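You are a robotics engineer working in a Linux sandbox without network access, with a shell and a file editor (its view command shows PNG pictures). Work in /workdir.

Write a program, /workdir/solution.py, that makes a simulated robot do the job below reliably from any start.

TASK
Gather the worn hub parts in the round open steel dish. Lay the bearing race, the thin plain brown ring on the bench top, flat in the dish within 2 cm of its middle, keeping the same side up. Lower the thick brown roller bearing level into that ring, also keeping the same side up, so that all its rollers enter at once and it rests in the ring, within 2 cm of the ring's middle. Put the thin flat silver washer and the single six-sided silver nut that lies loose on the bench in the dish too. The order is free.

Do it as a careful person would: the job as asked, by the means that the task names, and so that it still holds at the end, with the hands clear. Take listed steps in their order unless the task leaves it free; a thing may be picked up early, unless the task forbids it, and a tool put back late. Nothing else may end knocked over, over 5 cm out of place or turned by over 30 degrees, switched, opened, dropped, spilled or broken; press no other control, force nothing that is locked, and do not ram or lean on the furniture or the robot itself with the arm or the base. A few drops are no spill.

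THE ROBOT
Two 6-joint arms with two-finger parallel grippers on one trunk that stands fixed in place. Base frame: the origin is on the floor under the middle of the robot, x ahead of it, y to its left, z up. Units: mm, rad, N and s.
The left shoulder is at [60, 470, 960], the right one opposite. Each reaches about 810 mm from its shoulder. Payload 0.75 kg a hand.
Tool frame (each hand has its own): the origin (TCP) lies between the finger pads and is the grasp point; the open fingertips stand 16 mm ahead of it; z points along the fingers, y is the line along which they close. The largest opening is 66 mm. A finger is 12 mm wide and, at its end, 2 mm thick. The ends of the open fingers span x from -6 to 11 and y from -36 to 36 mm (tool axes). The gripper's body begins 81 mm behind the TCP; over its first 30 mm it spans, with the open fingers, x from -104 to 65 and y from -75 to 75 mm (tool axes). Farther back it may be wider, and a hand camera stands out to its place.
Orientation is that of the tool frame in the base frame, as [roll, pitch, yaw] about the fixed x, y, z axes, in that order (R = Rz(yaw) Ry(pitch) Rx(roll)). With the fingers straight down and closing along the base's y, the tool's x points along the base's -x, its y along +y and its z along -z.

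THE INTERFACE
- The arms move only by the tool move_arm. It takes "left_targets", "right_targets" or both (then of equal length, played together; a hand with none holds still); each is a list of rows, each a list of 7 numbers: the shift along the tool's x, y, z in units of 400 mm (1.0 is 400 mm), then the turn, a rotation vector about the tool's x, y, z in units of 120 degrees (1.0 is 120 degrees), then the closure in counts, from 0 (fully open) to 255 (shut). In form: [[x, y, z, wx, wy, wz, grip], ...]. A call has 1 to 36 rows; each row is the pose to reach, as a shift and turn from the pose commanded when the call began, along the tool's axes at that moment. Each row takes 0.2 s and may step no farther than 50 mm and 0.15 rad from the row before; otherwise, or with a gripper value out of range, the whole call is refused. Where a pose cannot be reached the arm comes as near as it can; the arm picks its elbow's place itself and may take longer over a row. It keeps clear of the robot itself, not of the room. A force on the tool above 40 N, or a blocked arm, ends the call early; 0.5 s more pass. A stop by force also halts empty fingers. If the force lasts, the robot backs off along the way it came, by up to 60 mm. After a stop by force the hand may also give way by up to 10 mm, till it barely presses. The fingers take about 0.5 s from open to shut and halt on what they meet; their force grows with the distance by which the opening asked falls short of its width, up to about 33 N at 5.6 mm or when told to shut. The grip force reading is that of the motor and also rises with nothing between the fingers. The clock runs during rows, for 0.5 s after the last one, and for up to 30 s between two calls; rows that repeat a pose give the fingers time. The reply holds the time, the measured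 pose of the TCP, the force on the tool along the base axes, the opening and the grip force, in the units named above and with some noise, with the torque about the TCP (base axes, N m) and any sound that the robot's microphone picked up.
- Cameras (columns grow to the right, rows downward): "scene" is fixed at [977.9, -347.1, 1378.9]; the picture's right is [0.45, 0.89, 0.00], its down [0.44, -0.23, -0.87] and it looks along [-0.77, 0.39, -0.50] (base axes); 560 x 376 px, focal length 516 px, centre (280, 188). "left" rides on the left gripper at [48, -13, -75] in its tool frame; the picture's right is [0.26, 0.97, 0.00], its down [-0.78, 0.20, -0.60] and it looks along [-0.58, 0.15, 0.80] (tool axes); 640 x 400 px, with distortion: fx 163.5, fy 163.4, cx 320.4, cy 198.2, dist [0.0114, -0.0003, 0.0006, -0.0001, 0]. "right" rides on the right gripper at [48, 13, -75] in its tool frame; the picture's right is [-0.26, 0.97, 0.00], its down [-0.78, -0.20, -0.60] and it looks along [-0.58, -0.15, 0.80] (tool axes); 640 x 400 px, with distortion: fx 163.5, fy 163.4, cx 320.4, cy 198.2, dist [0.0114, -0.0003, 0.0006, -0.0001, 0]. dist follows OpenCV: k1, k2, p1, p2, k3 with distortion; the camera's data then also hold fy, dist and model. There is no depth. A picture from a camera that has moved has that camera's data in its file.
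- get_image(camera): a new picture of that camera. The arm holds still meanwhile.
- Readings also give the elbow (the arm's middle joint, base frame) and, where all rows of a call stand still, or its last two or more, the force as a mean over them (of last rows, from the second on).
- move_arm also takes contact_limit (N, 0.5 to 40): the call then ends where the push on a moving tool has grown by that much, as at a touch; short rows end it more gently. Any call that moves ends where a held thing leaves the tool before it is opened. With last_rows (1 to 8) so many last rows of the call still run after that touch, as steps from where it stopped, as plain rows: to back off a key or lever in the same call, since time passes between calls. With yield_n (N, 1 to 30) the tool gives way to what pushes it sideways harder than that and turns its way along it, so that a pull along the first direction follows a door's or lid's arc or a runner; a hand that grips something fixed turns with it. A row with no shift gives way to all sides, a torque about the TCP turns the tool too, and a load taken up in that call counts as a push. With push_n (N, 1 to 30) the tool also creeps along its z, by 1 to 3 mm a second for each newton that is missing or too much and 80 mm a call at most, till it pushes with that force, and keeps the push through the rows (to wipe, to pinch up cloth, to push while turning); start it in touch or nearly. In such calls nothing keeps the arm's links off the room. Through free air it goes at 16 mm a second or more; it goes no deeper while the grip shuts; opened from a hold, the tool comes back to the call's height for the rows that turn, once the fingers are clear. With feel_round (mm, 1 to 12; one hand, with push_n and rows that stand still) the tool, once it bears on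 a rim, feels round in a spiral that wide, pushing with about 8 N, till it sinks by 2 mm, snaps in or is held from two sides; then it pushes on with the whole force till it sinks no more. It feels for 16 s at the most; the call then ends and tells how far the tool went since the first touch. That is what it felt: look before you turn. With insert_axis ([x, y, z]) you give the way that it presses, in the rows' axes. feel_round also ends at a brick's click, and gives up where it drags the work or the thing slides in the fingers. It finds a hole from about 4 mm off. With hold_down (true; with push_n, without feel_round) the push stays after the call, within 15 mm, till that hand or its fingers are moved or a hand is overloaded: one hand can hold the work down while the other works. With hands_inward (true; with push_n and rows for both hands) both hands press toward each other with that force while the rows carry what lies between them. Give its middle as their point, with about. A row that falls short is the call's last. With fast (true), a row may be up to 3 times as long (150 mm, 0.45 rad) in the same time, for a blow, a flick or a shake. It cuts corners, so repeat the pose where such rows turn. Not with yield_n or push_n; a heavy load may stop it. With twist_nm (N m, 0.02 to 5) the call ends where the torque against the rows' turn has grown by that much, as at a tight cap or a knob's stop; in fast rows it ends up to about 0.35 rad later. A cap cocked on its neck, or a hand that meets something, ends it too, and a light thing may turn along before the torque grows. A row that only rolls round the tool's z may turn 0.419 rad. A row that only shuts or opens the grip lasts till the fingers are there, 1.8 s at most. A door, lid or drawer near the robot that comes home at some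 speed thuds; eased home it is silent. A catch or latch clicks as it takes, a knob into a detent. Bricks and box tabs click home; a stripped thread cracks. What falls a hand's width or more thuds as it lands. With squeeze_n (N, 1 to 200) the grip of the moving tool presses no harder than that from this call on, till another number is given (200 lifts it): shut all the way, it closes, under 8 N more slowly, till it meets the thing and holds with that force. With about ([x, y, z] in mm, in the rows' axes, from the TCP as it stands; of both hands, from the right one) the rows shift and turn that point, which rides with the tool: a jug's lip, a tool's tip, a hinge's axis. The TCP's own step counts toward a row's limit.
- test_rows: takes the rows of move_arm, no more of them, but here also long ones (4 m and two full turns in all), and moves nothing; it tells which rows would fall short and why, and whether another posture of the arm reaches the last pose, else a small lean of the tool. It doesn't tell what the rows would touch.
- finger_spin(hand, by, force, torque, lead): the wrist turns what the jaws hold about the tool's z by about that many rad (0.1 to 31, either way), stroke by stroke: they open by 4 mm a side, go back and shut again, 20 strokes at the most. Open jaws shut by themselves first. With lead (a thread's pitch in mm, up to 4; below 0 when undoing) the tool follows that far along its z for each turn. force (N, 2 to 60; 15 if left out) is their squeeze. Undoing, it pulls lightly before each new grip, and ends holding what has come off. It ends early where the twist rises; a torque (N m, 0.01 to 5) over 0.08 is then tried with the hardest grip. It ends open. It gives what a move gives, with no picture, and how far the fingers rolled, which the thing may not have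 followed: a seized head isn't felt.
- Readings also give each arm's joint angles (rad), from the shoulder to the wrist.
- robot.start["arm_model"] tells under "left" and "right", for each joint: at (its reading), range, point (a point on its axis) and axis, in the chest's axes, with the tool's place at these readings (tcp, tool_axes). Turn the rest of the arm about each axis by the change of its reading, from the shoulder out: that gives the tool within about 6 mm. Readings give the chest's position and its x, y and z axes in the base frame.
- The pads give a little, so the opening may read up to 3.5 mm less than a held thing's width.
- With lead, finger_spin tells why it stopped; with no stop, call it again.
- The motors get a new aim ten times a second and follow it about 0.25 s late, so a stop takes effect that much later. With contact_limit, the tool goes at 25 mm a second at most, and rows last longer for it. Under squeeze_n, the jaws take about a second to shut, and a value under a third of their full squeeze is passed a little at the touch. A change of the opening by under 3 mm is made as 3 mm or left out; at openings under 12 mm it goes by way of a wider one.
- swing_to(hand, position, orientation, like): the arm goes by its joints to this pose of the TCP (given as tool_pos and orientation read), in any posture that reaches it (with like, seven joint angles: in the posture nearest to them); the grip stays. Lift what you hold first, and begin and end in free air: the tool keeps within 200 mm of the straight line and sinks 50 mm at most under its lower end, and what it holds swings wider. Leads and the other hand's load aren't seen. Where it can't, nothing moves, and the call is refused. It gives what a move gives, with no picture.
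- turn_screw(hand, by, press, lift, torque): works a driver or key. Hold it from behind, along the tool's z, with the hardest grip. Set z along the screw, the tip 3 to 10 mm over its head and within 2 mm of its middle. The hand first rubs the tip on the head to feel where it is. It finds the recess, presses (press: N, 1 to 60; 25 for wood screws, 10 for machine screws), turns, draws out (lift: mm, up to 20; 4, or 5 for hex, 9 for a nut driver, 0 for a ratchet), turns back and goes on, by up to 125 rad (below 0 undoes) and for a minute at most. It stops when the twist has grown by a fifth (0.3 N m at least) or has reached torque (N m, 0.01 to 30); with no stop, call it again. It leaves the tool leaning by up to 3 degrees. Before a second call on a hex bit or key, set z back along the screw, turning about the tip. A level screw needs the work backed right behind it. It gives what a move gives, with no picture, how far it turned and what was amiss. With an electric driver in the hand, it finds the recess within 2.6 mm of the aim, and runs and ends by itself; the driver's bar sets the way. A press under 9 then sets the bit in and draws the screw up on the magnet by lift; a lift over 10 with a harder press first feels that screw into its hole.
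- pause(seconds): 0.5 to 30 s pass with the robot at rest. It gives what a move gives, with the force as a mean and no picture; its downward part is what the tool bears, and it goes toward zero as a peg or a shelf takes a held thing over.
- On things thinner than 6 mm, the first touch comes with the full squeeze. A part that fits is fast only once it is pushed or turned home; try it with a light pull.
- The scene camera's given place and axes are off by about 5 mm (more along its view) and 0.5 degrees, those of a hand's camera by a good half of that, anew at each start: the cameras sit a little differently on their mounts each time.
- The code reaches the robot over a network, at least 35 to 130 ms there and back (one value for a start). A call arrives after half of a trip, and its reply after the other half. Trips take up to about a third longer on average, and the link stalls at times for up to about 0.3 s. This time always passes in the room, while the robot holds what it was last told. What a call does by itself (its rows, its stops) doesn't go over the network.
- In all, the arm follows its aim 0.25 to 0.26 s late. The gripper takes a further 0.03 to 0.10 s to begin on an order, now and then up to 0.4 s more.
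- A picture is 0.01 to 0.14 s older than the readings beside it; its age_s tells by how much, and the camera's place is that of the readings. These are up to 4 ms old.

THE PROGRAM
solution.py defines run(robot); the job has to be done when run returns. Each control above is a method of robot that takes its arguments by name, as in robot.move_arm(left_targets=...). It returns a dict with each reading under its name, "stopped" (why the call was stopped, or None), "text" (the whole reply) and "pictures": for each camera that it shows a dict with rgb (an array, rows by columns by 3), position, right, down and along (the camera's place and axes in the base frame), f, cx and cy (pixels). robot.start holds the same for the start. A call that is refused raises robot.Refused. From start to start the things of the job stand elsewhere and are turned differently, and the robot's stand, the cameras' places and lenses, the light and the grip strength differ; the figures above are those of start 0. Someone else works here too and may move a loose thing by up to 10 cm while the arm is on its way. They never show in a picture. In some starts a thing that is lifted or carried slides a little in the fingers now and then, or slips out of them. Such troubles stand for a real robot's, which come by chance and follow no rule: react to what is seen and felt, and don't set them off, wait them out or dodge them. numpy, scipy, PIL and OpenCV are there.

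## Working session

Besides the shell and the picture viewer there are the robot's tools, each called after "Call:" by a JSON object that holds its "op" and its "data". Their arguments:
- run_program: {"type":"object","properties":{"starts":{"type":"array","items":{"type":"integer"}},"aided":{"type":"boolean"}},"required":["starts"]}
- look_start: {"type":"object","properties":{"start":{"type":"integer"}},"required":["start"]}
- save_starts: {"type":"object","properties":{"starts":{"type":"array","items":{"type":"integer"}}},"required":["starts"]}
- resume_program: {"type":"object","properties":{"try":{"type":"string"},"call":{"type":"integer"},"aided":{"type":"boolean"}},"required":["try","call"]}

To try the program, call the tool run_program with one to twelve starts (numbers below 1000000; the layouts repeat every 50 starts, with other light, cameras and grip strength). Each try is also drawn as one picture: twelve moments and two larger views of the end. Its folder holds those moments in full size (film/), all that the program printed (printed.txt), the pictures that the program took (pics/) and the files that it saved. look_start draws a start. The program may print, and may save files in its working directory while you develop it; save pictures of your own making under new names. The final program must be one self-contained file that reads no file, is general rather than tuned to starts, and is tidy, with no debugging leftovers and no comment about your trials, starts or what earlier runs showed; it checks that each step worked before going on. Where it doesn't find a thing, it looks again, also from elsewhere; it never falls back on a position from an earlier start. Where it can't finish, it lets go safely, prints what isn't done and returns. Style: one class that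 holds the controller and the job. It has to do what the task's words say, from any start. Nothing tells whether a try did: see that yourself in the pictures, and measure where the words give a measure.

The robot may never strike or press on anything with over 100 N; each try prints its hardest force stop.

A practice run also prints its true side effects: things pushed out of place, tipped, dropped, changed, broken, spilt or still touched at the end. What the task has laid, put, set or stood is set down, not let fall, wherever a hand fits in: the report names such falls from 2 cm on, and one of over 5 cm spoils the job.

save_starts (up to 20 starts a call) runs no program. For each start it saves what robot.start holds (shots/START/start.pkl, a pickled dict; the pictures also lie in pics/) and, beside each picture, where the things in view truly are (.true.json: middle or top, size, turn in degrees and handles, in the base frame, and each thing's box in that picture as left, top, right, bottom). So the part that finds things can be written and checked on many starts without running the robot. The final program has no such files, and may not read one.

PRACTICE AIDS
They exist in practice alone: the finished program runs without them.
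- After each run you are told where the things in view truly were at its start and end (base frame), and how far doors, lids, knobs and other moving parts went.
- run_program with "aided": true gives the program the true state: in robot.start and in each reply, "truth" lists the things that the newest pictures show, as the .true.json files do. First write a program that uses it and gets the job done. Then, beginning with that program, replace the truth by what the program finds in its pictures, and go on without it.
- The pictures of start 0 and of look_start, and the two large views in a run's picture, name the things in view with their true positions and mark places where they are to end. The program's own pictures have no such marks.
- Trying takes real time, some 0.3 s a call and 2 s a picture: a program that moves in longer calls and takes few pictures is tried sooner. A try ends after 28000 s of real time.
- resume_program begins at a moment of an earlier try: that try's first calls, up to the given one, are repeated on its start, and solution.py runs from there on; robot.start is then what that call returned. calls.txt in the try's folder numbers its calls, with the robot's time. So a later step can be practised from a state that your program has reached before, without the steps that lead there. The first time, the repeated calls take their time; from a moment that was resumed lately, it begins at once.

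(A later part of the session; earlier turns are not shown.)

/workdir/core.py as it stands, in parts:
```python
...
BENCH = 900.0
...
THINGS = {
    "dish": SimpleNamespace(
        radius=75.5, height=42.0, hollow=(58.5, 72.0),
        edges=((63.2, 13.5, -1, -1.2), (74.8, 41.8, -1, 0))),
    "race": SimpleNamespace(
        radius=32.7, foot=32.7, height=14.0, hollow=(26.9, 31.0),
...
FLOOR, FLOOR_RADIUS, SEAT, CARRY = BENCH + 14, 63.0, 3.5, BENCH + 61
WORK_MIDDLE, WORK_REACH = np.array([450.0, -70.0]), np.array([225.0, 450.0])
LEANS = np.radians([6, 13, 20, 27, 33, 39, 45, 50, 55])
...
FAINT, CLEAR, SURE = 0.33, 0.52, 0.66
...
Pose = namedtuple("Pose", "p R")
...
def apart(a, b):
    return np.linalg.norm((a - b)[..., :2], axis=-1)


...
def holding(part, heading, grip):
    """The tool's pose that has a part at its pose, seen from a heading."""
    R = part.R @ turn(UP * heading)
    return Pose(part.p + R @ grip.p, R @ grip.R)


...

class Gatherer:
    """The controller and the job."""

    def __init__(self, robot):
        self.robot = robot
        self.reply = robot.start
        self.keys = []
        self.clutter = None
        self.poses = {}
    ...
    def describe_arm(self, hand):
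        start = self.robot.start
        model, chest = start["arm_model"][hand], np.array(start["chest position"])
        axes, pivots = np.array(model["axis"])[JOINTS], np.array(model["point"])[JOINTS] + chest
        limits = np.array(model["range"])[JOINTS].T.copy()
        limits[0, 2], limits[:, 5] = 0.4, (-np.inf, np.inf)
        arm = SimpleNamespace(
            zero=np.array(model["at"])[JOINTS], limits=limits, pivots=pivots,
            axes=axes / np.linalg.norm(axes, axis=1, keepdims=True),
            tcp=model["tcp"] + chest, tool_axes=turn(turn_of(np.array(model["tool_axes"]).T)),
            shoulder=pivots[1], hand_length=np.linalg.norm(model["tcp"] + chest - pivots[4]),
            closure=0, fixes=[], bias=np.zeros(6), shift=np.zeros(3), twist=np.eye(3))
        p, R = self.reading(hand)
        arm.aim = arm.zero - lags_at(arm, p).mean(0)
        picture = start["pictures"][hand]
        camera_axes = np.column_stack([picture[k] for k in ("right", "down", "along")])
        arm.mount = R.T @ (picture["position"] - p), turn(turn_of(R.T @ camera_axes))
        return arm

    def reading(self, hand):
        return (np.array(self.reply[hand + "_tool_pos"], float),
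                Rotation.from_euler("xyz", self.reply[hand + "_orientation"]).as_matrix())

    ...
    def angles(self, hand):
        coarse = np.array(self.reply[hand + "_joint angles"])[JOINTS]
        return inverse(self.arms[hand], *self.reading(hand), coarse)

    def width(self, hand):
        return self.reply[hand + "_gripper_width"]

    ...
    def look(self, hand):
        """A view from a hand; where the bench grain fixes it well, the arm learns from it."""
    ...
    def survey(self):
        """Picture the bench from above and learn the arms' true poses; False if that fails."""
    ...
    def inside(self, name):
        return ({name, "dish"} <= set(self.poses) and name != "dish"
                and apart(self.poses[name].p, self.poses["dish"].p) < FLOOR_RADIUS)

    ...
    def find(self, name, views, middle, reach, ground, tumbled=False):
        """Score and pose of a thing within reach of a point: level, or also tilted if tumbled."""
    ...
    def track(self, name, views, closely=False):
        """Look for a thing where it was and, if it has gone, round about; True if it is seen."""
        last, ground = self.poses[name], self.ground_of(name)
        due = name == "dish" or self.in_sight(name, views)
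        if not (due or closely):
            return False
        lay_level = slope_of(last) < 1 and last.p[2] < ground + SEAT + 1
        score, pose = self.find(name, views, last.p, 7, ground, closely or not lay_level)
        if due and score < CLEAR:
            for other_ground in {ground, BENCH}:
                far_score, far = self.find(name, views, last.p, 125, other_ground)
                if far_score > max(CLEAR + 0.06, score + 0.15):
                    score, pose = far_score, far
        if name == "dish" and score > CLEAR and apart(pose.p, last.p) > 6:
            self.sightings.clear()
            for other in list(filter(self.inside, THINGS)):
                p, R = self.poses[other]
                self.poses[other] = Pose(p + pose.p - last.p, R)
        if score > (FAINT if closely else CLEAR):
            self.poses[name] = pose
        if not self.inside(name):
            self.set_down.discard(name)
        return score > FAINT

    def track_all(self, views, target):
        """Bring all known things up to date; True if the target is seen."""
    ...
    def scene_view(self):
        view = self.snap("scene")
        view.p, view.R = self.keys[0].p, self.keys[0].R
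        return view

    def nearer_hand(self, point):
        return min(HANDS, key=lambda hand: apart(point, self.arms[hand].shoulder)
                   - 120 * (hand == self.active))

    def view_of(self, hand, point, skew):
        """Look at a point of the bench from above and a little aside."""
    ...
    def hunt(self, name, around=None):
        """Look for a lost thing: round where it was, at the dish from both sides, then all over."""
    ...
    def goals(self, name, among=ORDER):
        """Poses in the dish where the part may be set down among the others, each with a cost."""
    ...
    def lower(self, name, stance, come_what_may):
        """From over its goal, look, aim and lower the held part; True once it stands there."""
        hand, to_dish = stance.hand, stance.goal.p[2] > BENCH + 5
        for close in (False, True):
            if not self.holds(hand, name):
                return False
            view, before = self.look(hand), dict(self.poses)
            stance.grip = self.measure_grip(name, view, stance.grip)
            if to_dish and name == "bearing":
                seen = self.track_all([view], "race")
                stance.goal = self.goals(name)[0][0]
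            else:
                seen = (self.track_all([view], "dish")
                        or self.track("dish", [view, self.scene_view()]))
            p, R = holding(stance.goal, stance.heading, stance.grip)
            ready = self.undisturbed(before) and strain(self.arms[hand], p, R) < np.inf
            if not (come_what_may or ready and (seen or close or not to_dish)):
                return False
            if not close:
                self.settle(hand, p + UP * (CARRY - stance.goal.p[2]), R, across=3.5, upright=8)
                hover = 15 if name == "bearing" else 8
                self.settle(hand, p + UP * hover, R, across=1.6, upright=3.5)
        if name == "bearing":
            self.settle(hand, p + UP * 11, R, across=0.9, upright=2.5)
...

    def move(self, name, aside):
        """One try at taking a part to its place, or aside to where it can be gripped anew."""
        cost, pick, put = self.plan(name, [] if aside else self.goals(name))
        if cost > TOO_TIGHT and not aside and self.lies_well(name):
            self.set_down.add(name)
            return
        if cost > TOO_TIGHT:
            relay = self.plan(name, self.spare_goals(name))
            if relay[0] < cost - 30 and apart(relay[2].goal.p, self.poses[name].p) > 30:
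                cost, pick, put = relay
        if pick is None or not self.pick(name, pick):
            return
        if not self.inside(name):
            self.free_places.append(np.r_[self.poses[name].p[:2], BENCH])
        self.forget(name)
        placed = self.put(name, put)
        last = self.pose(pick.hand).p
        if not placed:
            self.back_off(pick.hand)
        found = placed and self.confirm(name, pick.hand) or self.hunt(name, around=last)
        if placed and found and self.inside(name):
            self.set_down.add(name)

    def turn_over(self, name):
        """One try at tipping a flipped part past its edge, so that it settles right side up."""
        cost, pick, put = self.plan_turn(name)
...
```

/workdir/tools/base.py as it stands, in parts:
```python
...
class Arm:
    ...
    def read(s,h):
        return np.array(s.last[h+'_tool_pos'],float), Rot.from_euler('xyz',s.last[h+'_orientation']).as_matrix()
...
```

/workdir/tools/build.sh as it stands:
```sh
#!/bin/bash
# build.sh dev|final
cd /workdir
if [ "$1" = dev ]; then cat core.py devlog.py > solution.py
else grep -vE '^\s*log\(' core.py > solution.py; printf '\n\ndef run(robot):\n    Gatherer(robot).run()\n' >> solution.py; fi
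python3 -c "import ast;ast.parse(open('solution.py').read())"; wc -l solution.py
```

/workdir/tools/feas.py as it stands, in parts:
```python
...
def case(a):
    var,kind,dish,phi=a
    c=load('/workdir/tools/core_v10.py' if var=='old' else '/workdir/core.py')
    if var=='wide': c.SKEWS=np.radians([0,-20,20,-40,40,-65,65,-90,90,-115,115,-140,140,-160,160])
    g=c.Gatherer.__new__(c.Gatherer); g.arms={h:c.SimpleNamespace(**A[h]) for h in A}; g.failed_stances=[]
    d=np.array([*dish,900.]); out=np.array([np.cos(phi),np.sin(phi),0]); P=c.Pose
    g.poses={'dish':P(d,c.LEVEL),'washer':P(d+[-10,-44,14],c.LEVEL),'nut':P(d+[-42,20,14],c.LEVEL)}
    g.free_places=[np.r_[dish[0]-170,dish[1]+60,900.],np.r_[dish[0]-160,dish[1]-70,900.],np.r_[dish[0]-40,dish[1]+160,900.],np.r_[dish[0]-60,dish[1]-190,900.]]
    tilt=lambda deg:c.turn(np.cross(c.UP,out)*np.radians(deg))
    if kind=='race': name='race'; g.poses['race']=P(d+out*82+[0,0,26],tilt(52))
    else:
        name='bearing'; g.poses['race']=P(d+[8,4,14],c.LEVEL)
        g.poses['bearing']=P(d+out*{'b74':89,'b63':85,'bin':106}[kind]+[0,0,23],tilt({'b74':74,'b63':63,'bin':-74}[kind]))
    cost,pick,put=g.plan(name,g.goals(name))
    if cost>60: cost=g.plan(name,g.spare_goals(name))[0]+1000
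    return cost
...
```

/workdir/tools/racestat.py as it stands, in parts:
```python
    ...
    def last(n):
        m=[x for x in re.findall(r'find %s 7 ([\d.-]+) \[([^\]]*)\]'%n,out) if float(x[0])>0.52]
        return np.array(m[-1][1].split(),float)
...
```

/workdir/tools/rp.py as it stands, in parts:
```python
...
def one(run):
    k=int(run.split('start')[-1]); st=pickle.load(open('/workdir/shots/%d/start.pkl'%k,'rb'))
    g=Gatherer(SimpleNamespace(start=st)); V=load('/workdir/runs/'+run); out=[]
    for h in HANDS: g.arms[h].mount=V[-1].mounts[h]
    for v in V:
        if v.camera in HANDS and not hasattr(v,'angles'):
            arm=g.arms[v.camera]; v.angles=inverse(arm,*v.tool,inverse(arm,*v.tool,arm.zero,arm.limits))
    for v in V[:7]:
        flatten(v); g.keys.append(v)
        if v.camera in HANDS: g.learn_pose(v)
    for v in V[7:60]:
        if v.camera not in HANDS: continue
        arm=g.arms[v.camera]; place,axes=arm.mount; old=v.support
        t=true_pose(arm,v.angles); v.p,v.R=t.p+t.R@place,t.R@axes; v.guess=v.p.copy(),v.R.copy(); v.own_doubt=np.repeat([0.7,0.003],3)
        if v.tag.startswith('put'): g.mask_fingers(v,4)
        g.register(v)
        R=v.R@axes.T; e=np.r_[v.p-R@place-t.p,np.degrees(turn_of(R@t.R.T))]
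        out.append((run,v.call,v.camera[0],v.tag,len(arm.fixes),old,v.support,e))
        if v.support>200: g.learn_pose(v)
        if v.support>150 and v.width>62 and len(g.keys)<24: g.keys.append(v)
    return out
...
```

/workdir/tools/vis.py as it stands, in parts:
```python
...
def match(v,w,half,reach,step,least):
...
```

```bash
cd /workdir && cp tools/final_v11.py solution.py; grep -E '=====|HUNT|plan|STOP|closed|down' runs/060_start426/out.txt | cut -c1-160; echo; awk '{printf "%s:%s%s ", $1,$2,($4=="get_image"?"I":"")}' runs/059_start426/calls.txt | cut -c1-1100; echo; cat tools/pv.py | head -30; ls runs/059_start426/film runs/059_start426/pics | head -50 | tr '\n' ' '
```

```text
       ===== washer 1 False
       plan washer 5.07 ('right', array([6., 6.]), '0.2 4.8')
       closed 24.60 9.30 [ 2.4 -0.1 -0.9]
       down [ 2.9  2.1 -1. ]
       ===== nut 1 False
       plan nut 8.89 ('right', array([13., 13.]), '0.3 8.5')
       closed 17.80 32.90 [-0.5  1.1  0.6]
       down [1.  1.8 0.6]
       ===== race 1 False
       plan race 4.57 ('right', array([13., 13.]), '0.3 4.2')
       closed 5.90 33.40 [0.8 0.3 0.3]
   STOP 68 move_arm stopped in row 8 (right hand): the held thing left the tool; the commanded pose is now the measured one
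   HUNT race [424.3 -54.8 928.9] 64 TRUE [422.0, -50.0, 932.0] 63 [888.0, 976.0]
       ===== race 2 False
       plan race 9.34 ('right', array([39., 39.]), '3.9 5.5')
       closed 5.70 33.20 [-0.6  0.9  4. ]
       down [ 1.2  1.1 -0.5]
       ===== bearing 1 False
       plan bearing 0.31 ('right', array([6., 6.]), '0.2 0.2')
       closed 55.60 32.50 [ 0.9 -0.8  0.3]
       down [ 0.4  0.3 -1.1]

1:0.1I 2:2.3 3:2.4I 4:4.0 5:4.1I 6:5.8 7:5.8I 8:8.7 9:13.2 10:13.2I 11:14.9 12:14.9I 13:16.6 14:16.7I 15:19.5 16:43.8 17:43.8I 18:47.6 19:47.7I 20:50.2 21:51.8 22:53.2 23:55.8 24:57.0 25:58.8 26:61.6 27:61.7I 28:62.8I 29:64.0 30:65.0 31:65.0I 32:66.2I 33:67.4 34:68.6 35:68.7I 36:69.8I 37:71.0 38:72.0 39:72.1I 40:73.2I 41:74.4 42:77.4 43:77.5I 44:78.7I 45:80.6 46:80.7I 47:81.5I 48:83.2 49:84.2 50:85.8 51:88.8 52:90.2 53:90.3I 54:95.3 55:95.4I 56:99.3 57:99.4I 58:103.1 59:104.5 60:105.9 61:109.1 62:110.3 63:112.1 64:114.9 65:115.0I 66:116.0I 67:117.2 68:118.2 69:118.3I 70:119.3I 71:120.4 72:121.6 73:121.7I 74:122.7I 75:123.9 76:124.9 77:125.0I 78:126.0I 79:127.2 80:130.2 81:130.2I 82:131.4I 83:133.4 84:134.4 85:135.6 86:135.6I 87:136.5I 88:138.0 89:139.0 90:140.6 91:143.6 92:145.0 93:145.1I 94:150.4 95:150.5I 96:154.5 97:154.6I 98:158.4 99:159.8 100:161.4 101:164.2 102:165.4 103:167.2 104:169.3 105:170.5 106:171.9 107:174.3 108:175.7 109:177.3 110:177.4I 111:181.7 112:181.8I 113:186.9 114:187.0I 115:191.0 116:191.1I 117:195.4 118:196.8 119:198.2 120:200.8 121:202.0 122:204.2 123:206.8 

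import sys,cv2,glob,numpy as np,json
run=sys.argv[1]
calls=[int(l.split()[0]) for l in open(run+'/calls.txt') if 'get_image' in l]
pics=sorted(f for f in glob.glob(run+'/pics/*.png') if '/000_' not in f)
ims=[]
for n in sys.argv[2:]:
    f=pics[calls.index(int(n))]; im=cv2.resize(cv2.imread(f),(640,400)); cv2.putText(im,n+' '+f.split('/')[-1],(5,15),0,0.5,(0,255,255)); ims.append(im)
if len(ims)%2: ims.append(ims[0]*0)
cv2.imwrite('/tmp/o.png',np.vstack([np.hstack(ims[i:i+2]) for i in range(0,len(ims),2)]))
print(len(calls),len(pics))
runs/059_start426/film: 00_0s.png 01_20s.png 02_62s.png 03_73s.png 04_95s.png 05_116s.png 06_131s.png 07_164s.png 08_210s.png 09_268s.png 10_335s.png 11_401s.png  runs/059_start426/pics: 000_left.json 000_left.png 000_right.json 000_right.png 000_scene.json 000_scene.png 001_scene.json 001_scene.png 003_right.json 003_right.png 005_right.json 005_right.png 008_right.json 008_right.png 012_left.json 012_left.png 014_left.json 014_left.png 016_left.json 016_left.png 021_right.json 021_right.png 023_right.json 023_right.png 034_right.json 034_right.png 035_scene.json 035_scene.png 038_right.json 038_right.png 039_scene.json 039_scene.png 042_right.json 042_right.png 043_scene.json 
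```

```bash
cd /workdir && python3 tools/pv.py runs/059_start426 17 19 27 28 43 44 46 47
```

```text
72 72
```

View /tmp/o.png

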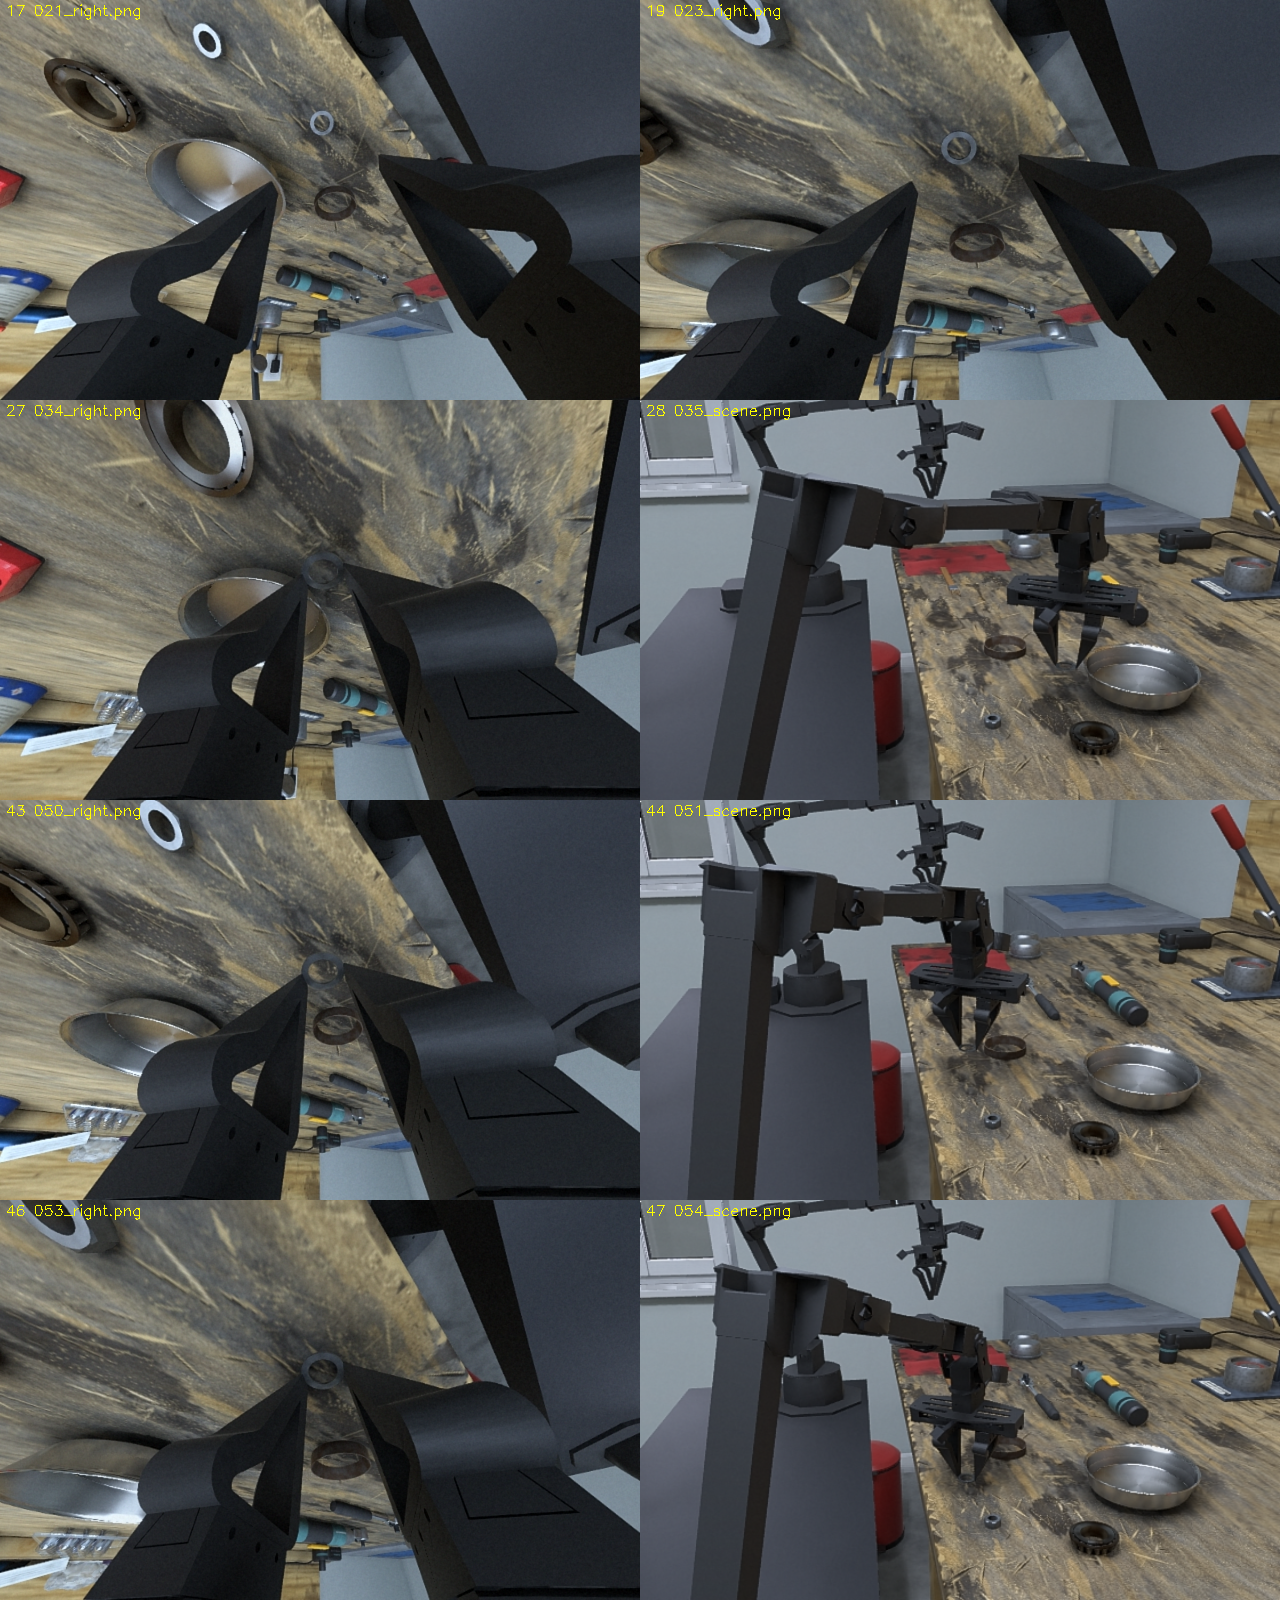

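Call:
{"op": "save_starts", "data": {"starts": [426]}}

```text
shots/426: start.pkl, pics/000_scene.true.json, pics/000_right.true.json, pics/000_left.true.json
```

```bash
cd /workdir && cat runs/059_start426/pics/034_right.json | tr -d ' \n' | cut -c1-600; echo; cat > tools/replay.py <<'E'
"""Replay the pictures of any run (also final builds) through core.py's seeing code."""
import sys,glob,json,pickle,cv2,numpy as np
from scipy.spatial.transform import Rotation
np.set_printoptions(precision=1,suppress=True,linewidth=200)
QUIET=[False]
def load(core='/workdir/core.py'):
    ns={'log':lambda *a: QUIET[0] or print('   ',*[('%.2f'%x if isinstance(x,(float,np.floating)) else x) for x in a])}
    exec(open(core).read(),ns); return ns
def setup(run,start,ns,mount0=None):
    calls=[int(l.split()[0]) for l in open(run+'/calls.txt') if 'get_image' in l]
    pics=dict(zip(calls,sorted(f for f in glob.glob(run+'/pics/*.png') if '/000_' not in f)))
    class R:
        Refused=KeyError
        def get_image(s,camera):
            n=s.queue.pop(0); f=pics[n]; assert camera in f,(n,f,camera)
            d=json.load(open(f[:-4]+'.json')); d['rgb']=cv2.imread(f)[...,::-1].copy()
            if camera!='scene':
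                place,axes=s.m0[camera]; arm=g.arms[camera]
                Rc=ns['turn'](ns['turn_of'](np.column_stack([d[k] for k in('right','down','along')])))
                Rt=Rc@axes.T; p=np.array(d['position'])-Rt@place
                q=g.angles(camera); p0,R0,_=ns['forward'](arm,q)
                for k in np.linspace(0.1,1,10): q=ns['inverse'](arm,p0+(p-p0)*k,R0@ns['turn'](k*ns['turn_of'](R0.T@Rt)),q,arm.limits)
                j=np.zeros(7); j[ns['JOINTS']]=q
                g.reply={**g.reply,camera+'_tool_pos':p,camera+'_orientation':Rotation.from_matrix(Rt).as_euler('xyz'),camera+'_joint angles':j,camera+'_gripper_width':s.width}
            return {'pictures':{camera:d}}
    r=R(); r.start=pickle.load(open('/workdir/shots/%d/start.pkl'%start,'rb')); r.queue=calls[:7]; r.width=66.0
    g=ns['Gatherer'](r); r.m0={h:g.arms[h].mount for h in g.arms}
    g.follow=lambda *a,**k: True
    assert g.survey()
    for name in ('dish',*ns['ORDER']):
        s,pose=g.find(name,g.keys,ns['WORK_MIDDLE'],ns['WORK_REACH'],ns['BENCH'])
        if s>ns['CLEAR']: g.poses[name]=pose
    return g,r
E
cat > /tmp/r1.py <<'E'
import sys; sys.path.insert(0,'/workdir/tools')
from replay import *
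ns=load(); g,r=setup('/workdir/runs/059_start426',426,ns)
d0=g.poses['dish']
for n in (17,19):
    r.queue=[n]; v=g.look('right'); print(n,v.support); g.track('dish',[v])
r.width=24.5
for n in (27,31,43,46):
    g.poses['dish']=d0
    r.queue=[n,n+1]; v=g.look('right'); s=g.scene_view(); print(n,v.support)
    g.track('dish',[v]); g.track('dish',[v,s]); g.track('dish',[s])
E
python3 /tmp/r1.py
```

```text
{"position":[380.1,-205.7,1046.6],"right":[-0.6929,0.7209,0.0105],"down":[0.528,0.4975,0.6883],"along":[0.491,0.4825,-0.7253],"f":163.5,"cx":320.4,"cy":198.2,"fy":163.4,"dist":[0.0114,-0.0003,0.0006,-0.0001,0],"model":"radial","age_s":0.018}

    find dish [225. 450.] 1.04 [ 444.5 -128.9  900. ] 0.00
    find washer [225. 450.] 1.07 [309.7 -88.8 900. ] 0.00
    find nut [225. 450.] 1.08 [ 321.6 -197.8  900. ] 0.00
    find race [225. 450.] 0.94 [386.2   7.5 900. ] 0.00
    find bearing [225. 450.] 0.86 [ 426.9 -257.1  900. ] 0.00
17 1684
    find dish 7 0.58 [ 444.2 -128.8  900. ] 0.00
19 1151
    find dish 7 -0.01 [ 438.5 -131.2  900. ] 0.00
    find dish 125 0.26 [ 376.7 -172.2  900. ] 0.00
27 1144
    find dish 7 0.05 [ 447.8 -127.   900. ] 0.00
    find dish 125 0.43 [ 530.  -149.7  900. ] 0.00
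    find dish 7 0.00 [ 447.7 -127.   900. ] 0.00
    find dish 125 0.57 [ 530.  -149.8  900. ] 0.00
    find dish 7 -0.01 [ 446.6 -134.5  900. ] 0.00
    find dish 125 0.55 [ 529.6 -151.6  900. ] 0.00
31 1138
    find dish 7 0.06 [ 449.4 -129.8  900. ] 0.00
    find dish 125 0.38 [ 530. -150.  900.] 0.00
    find dish 7 0.01 [ 449.4 -129.8  900. ] 0.00
    find dish 125 0.54 [ 530.  -150.3  900. ] 0.00
    find dish 7 -0.01 [ 448.1 -137.2  900. ] 0.00
    find dish 125 0.54 [ 529.7 -151.6  900. ] 0.00
43 988
    find dish 7 0.08 [ 450.4 -133.   900. ] 0.00
    find dish 125 0.32 [ 529.2 -148.9  900. ] 0.00
    find dish 7 0.03 [ 450.3 -132.9  900. ] 0.00
    find dish 125 0.47 [ 529.9 -150.2  900. ] 0.00
    find dish 7 0.01 [ 436.5 -134.4  900. ] 0.00
    find dish 125 0.50 [ 529.9 -151.4  900. ] 0.00
46 598
    find dish 7 0.01 [ 440.3 -130.4  900. ] 0.00
    find dish 125 0.18 [ 378.5 -153.2  900. ] 0.00
    find dish 7 -0.00 [ 437.9 -132.7  900. ] 0.00
    find dish 125 0.49 [ 529.4 -150.4  900. ] 0.00
    find dish 7 0.01 [ 445.9 -131.6  900. ] 0.00
    find dish 125 0.51 [ 530.  -151.4  900. ] 0.00
```

```bash
cd /workdir && cat > /tmp/ds.py <<'E'
import glob,re,pickle,numpy as np
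FULL = dict(dish='parts dish', race='worn bearing race', bearing='used outer wheel bearing', washer='flat washer', nut='large hex nut')
res={n:[] for n in FULL}; moved=[]
for run in sorted(glob.glob('/workdir/runs/04[3-9]*')+glob.glob('/workdir/runs/05*')+glob.glob('/workdir/runs/06*')):
    try: V=pickle.load(open(run+'/views.pkl','rb'))
    except Exception: continue
    T={v['call']:v['truth'] for v in V}
    if not V[-1]['truth']: continue
    d=np.array([v['truth']['parts dish']['centre'] for v in V if 'parts dish' in v['truth']])
    if np.linalg.norm(d[-1]-d[0])>15: moved.append((run[-12:],(d[-1]-d[0]).round()))
    call=None; near={}
    for l in open(run+'/out.txt'):
        m=re.match(r'\s*(\d+) look',l)
        if m: call=int(m[1])
        m=re.match(r'\s*find (\w+) (7|125) ([\d.-]+) \[([^\]]*)\]',l)
        if m and call in T and FULL[m[1]] in T[call]:
            if m[2]=='7': near[m[1]]=float(m[3]); continue
            e=np.linalg.norm((np.array(m[4].split(),float)-T[call][FULL[m[1]]]['centre'])[:2])
            res[m[1]].append((float(m[3]),e,near.get(m[1],0)))
print('dish moved in',moved)
for n,a in res.items():
    a=np.array(a); bad=a[a[:,1]>14]; good=a[(a[:,1]<=14)&(a[:,0]>a[:,2]+0.15)]
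    print(n,len(a),'false',len(bad),'top false (far,near)',[tuple(x) for x in bad[np.argsort(-bad[:,0])][:8,[0,2]].round(2).tolist()],'\n   true & moved',np.sort(good[:,0]).round(2))
E
python3 /tmp/ds.py
```

```text
dish moved in [('/045_start80', array([73., 63.,  0.]))]
dish 603 false 225 top false (far,near) [(0.37, 0.24), (0.36, 0.28), (0.35, 0.24), (0.34, 0.33), (0.34, 0.47), (0.34, 0.24), (0.33, 0.32), (0.32, -0.0)] 
   true & moved []
race 41 false 25 top false (far,near) [(0.49, 0.38), (0.49, 0.4), (0.45, 0.39), (0.43, 0.31), (0.42, 0.43), (0.33, 0.34), (0.23, 0.32), (0.21, 0.17)] 
   true & moved [0.56 0.58 0.63 0.66 0.78]
bearing 42 false 31 top false (far,near) [(0.45, 0.45), (0.44, 0.44), (0.43, 0.44), (0.43, 0.41), (0.42, 0.36), (0.41, 0.41), (0.39, 0.45), (0.39, 0.48)] 
   true & moved [0.81]
washer 234 false 164 top false (far,near) [(0.59, 0.45), (0.59, 0.44), (0.54, 0.38), (0.53, 0.32), (0.5, 0.47), (0.48, 0.31), (0.48, 0.46), (0.46, 0.18)] 
   true & moved [0.62 1.13 1.16 1.17 1.18 1.18 1.21 1.24 1.26 1.29]
nut 50 false 28 top false (far,near) [(0.44, 0.12), (0.37, 0.51), (0.35, 0.52), (0.35, 0.52), (0.35, 0.5), (0.34, 0.51), (0.34, 0.45), (0.33, 0.12)] 
   true & moved []
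```

```bash
cd /workdir && python3 - <<'E'
s=open('core.py').read()
old=s[s.index("        if due and score < CLEAR:\n            for other_ground"):s.index("        if not self.inside(name):\n            self.set_down.discard(name)\n        return score > FAINT")]
new='''        trusted = score > (FAINT if closely else CLEAR)
        if due and score < CLEAR:
            least = FAINT + 0.11 if name == "dish" else CLEAR + 0.06
            for other_ground in {ground, BENCH}:
                far_score, far = self.find(name, views, last.p, 125, other_ground)
                if far_score > max(least, score + 0.15):
                    score, pose, trusted = far_score, far, True
        if trusted and name == "dish" and apart(pose.p, last.p) > 6:
            self.sightings.clear()
            for other in list(filter(self.inside, THINGS)):
                p, R = self.poses[other]
                self.poses[other] = Pose(p + pose.p - last.p, R)
        if trusted:
            self.poses[name] = pose
'''
s=s.replace(old,new)
old=s[s.index('            if to_dish and name == "bearing":\n                seen = self.track_all([view], "race")'):s.index("            p, R = holding(stance.goal, stance.heading, stance.grip)\n            ready")]
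new='''            seen = self.track_all([view], target)
            if not seen and to_dish:
                seen = self.track("dish", [view, self.scene_view()]) and target == "dish"
            if target == "race":
                stance.goal = self.goals(name)[0][0]
'''
s=s.replace(old,new)
s=s.replace('''        hand, to_dish = stance.hand, stance.goal.p[2] > BENCH + 5
''','''        hand, to_dish = stance.hand, stance.goal.p[2] > BENCH + 5
        target = "race" if to_dish and name == "bearing" else "dish"
''')
s=s.replace('''        if placed and found and self.inside(name):
            self.set_down.add(name)
''','''        if placed and found and self.inside(name):
            self.set_down.add(name)
        elif placed and not aside:
            self.check_dish()
''')
s=s.replace('''    def move(self, name, aside):''','''    def check_dish(self):
        """Look at the dish from above, and hunt for it if it is not there."""
        middle = self.poses["dish"].p
        hand = self.nearer_hand(middle)
        if not self.track_all([self.view_of(hand, middle, skew) for skew in (0.4, -0.4)], "dish"):
            self.hunt("dish", around=middle)

    def move(self, name, aside):''')
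open('core.py','w').write(s)
E
diff tools/core_v11.py core.py | head -90; awk 'length>100' core.py | grep -v 'log('; python3 /tmp/r1.py | tail -30 | grep -v ' 7 '
cat > tools/inj_dish.py <<'E'

# test injection: after each first grip, believe the dish (and contents) 45-100 mm from where it is
_put = Gatherer.put; _DONE = set(); _RNG = np.random.default_rng()
def put(self, name, stance):
    if name not in _DONE and stance.goal.p[2] > BENCH + 5:
        _DONE.add(name); keep = dict(self.poses); moved = ['dish'] + list(filter(self.inside, THINGS))
        for _ in range(30):
            a = _RNG.uniform(0, 6.283); off = _RNG.uniform(45, 100) * np.array([np.cos(a), np.sin(a), 0])
            self.poses = {n: Pose(q.p + off * (n in moved), q.R) for n, q in keep.items()}
            D = self.poses['dish'].p
            if any(apart(D, q.p) < 80 + THINGS[n].radius for n, q in keep.items() if n not in moved) or apart(D, self.pose(stance.hand).p) < 100: continue
            again = self.stance(stance.hand, name, self.goals(name), stance.grip, THINGS[name].release, 40)
            if again.cost < 25:
                stance = again; print('       DISHMOVE', name, -off); break
        else: self.poses = keep
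    return _put(self, name, stance)
Gatherer.put = put
E
tools/build.sh dev; cat tools/inj_dish.py >> solution.py
```

```text
891a892
>         trusted = score > (FAINT if closely else CLEAR)
892a894
>             least = FAINT + 0.11 if name == "dish" else CLEAR + 0.06
895,897c897,899
<                 if far_score > max(CLEAR + 0.06, score + 0.15):
<                     score, pose = far_score, far
<         if name == "dish" and score > CLEAR and apart(pose.p, last.p) > 6:
---
>                 if far_score > max(least, score + 0.15):
>                     score, pose, trusted = far_score, far, True
>         if trusted and name == "dish" and apart(pose.p, last.p) > 6:
902c904
<         if score > (FAINT if closely else CLEAR):
---
>         if trusted:
1184a1187
>         target = "race" if to_dish and name == "bearing" else "dish"
1190,1191c1193,1196
<             if to_dish and name == "bearing":
<                 seen = self.track_all([view], "race")
---
>             seen = self.track_all([view], target)
>             if not seen and to_dish:
>                 seen = self.track("dish", [view, self.scene_view()]) and target == "dish"
>             if target == "race":
1193,1195d1197
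<             else:
<                 seen = (self.track_all([view], "dish")
<                         or self.track("dish", [view, self.scene_view()]))
1251a1254,1260
>     def check_dish(self):
>         """Look at the dish from above, and hunt for it if it is not there."""
>         middle = self.poses["dish"].p
>         hand = self.nearer_hand(middle)
>         if not self.track_all([self.view_of(hand, middle, skew) for skew in (0.4, -0.4)], "dish"):
>             self.hunt("dish", around=middle)
> 
1273a1283,1284
>         elif placed and not aside:
>             self.check_dish()
19 1151
    find dish 125 0.26 [ 376.7 -172.2  900. ] 0.00
27 1144
    find dish 125 0.43 [ 530.  -149.7  900. ] 0.00
    find dish 125 0.57 [ 530.  -149.8  900. ] 0.00
31 1138
    find dish 125 0.38 [ 530. -150.  900.] 0.00
    find dish 125 0.54 [ 530.  -150.3  900. ] 0.00
43 988
    find dish 125 0.32 [ 529.2 -148.9  900. ] 0.00
    find dish 125 0.47 [ 529.9 -150.2  900. ] 0.00
    find dish 125 0.50 [ 529.9 -151.6  900. ] 0.00
46 598
    find dish 125 0.18 [ 378.5 -153.2  900. ] 0.00
    find dish 125 0.49 [ 529.4 -150.4  900. ] 0.00
    find dish 125 0.51 [ 529.9 -151.5  900. ] 0.00
1447 solution.py
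```

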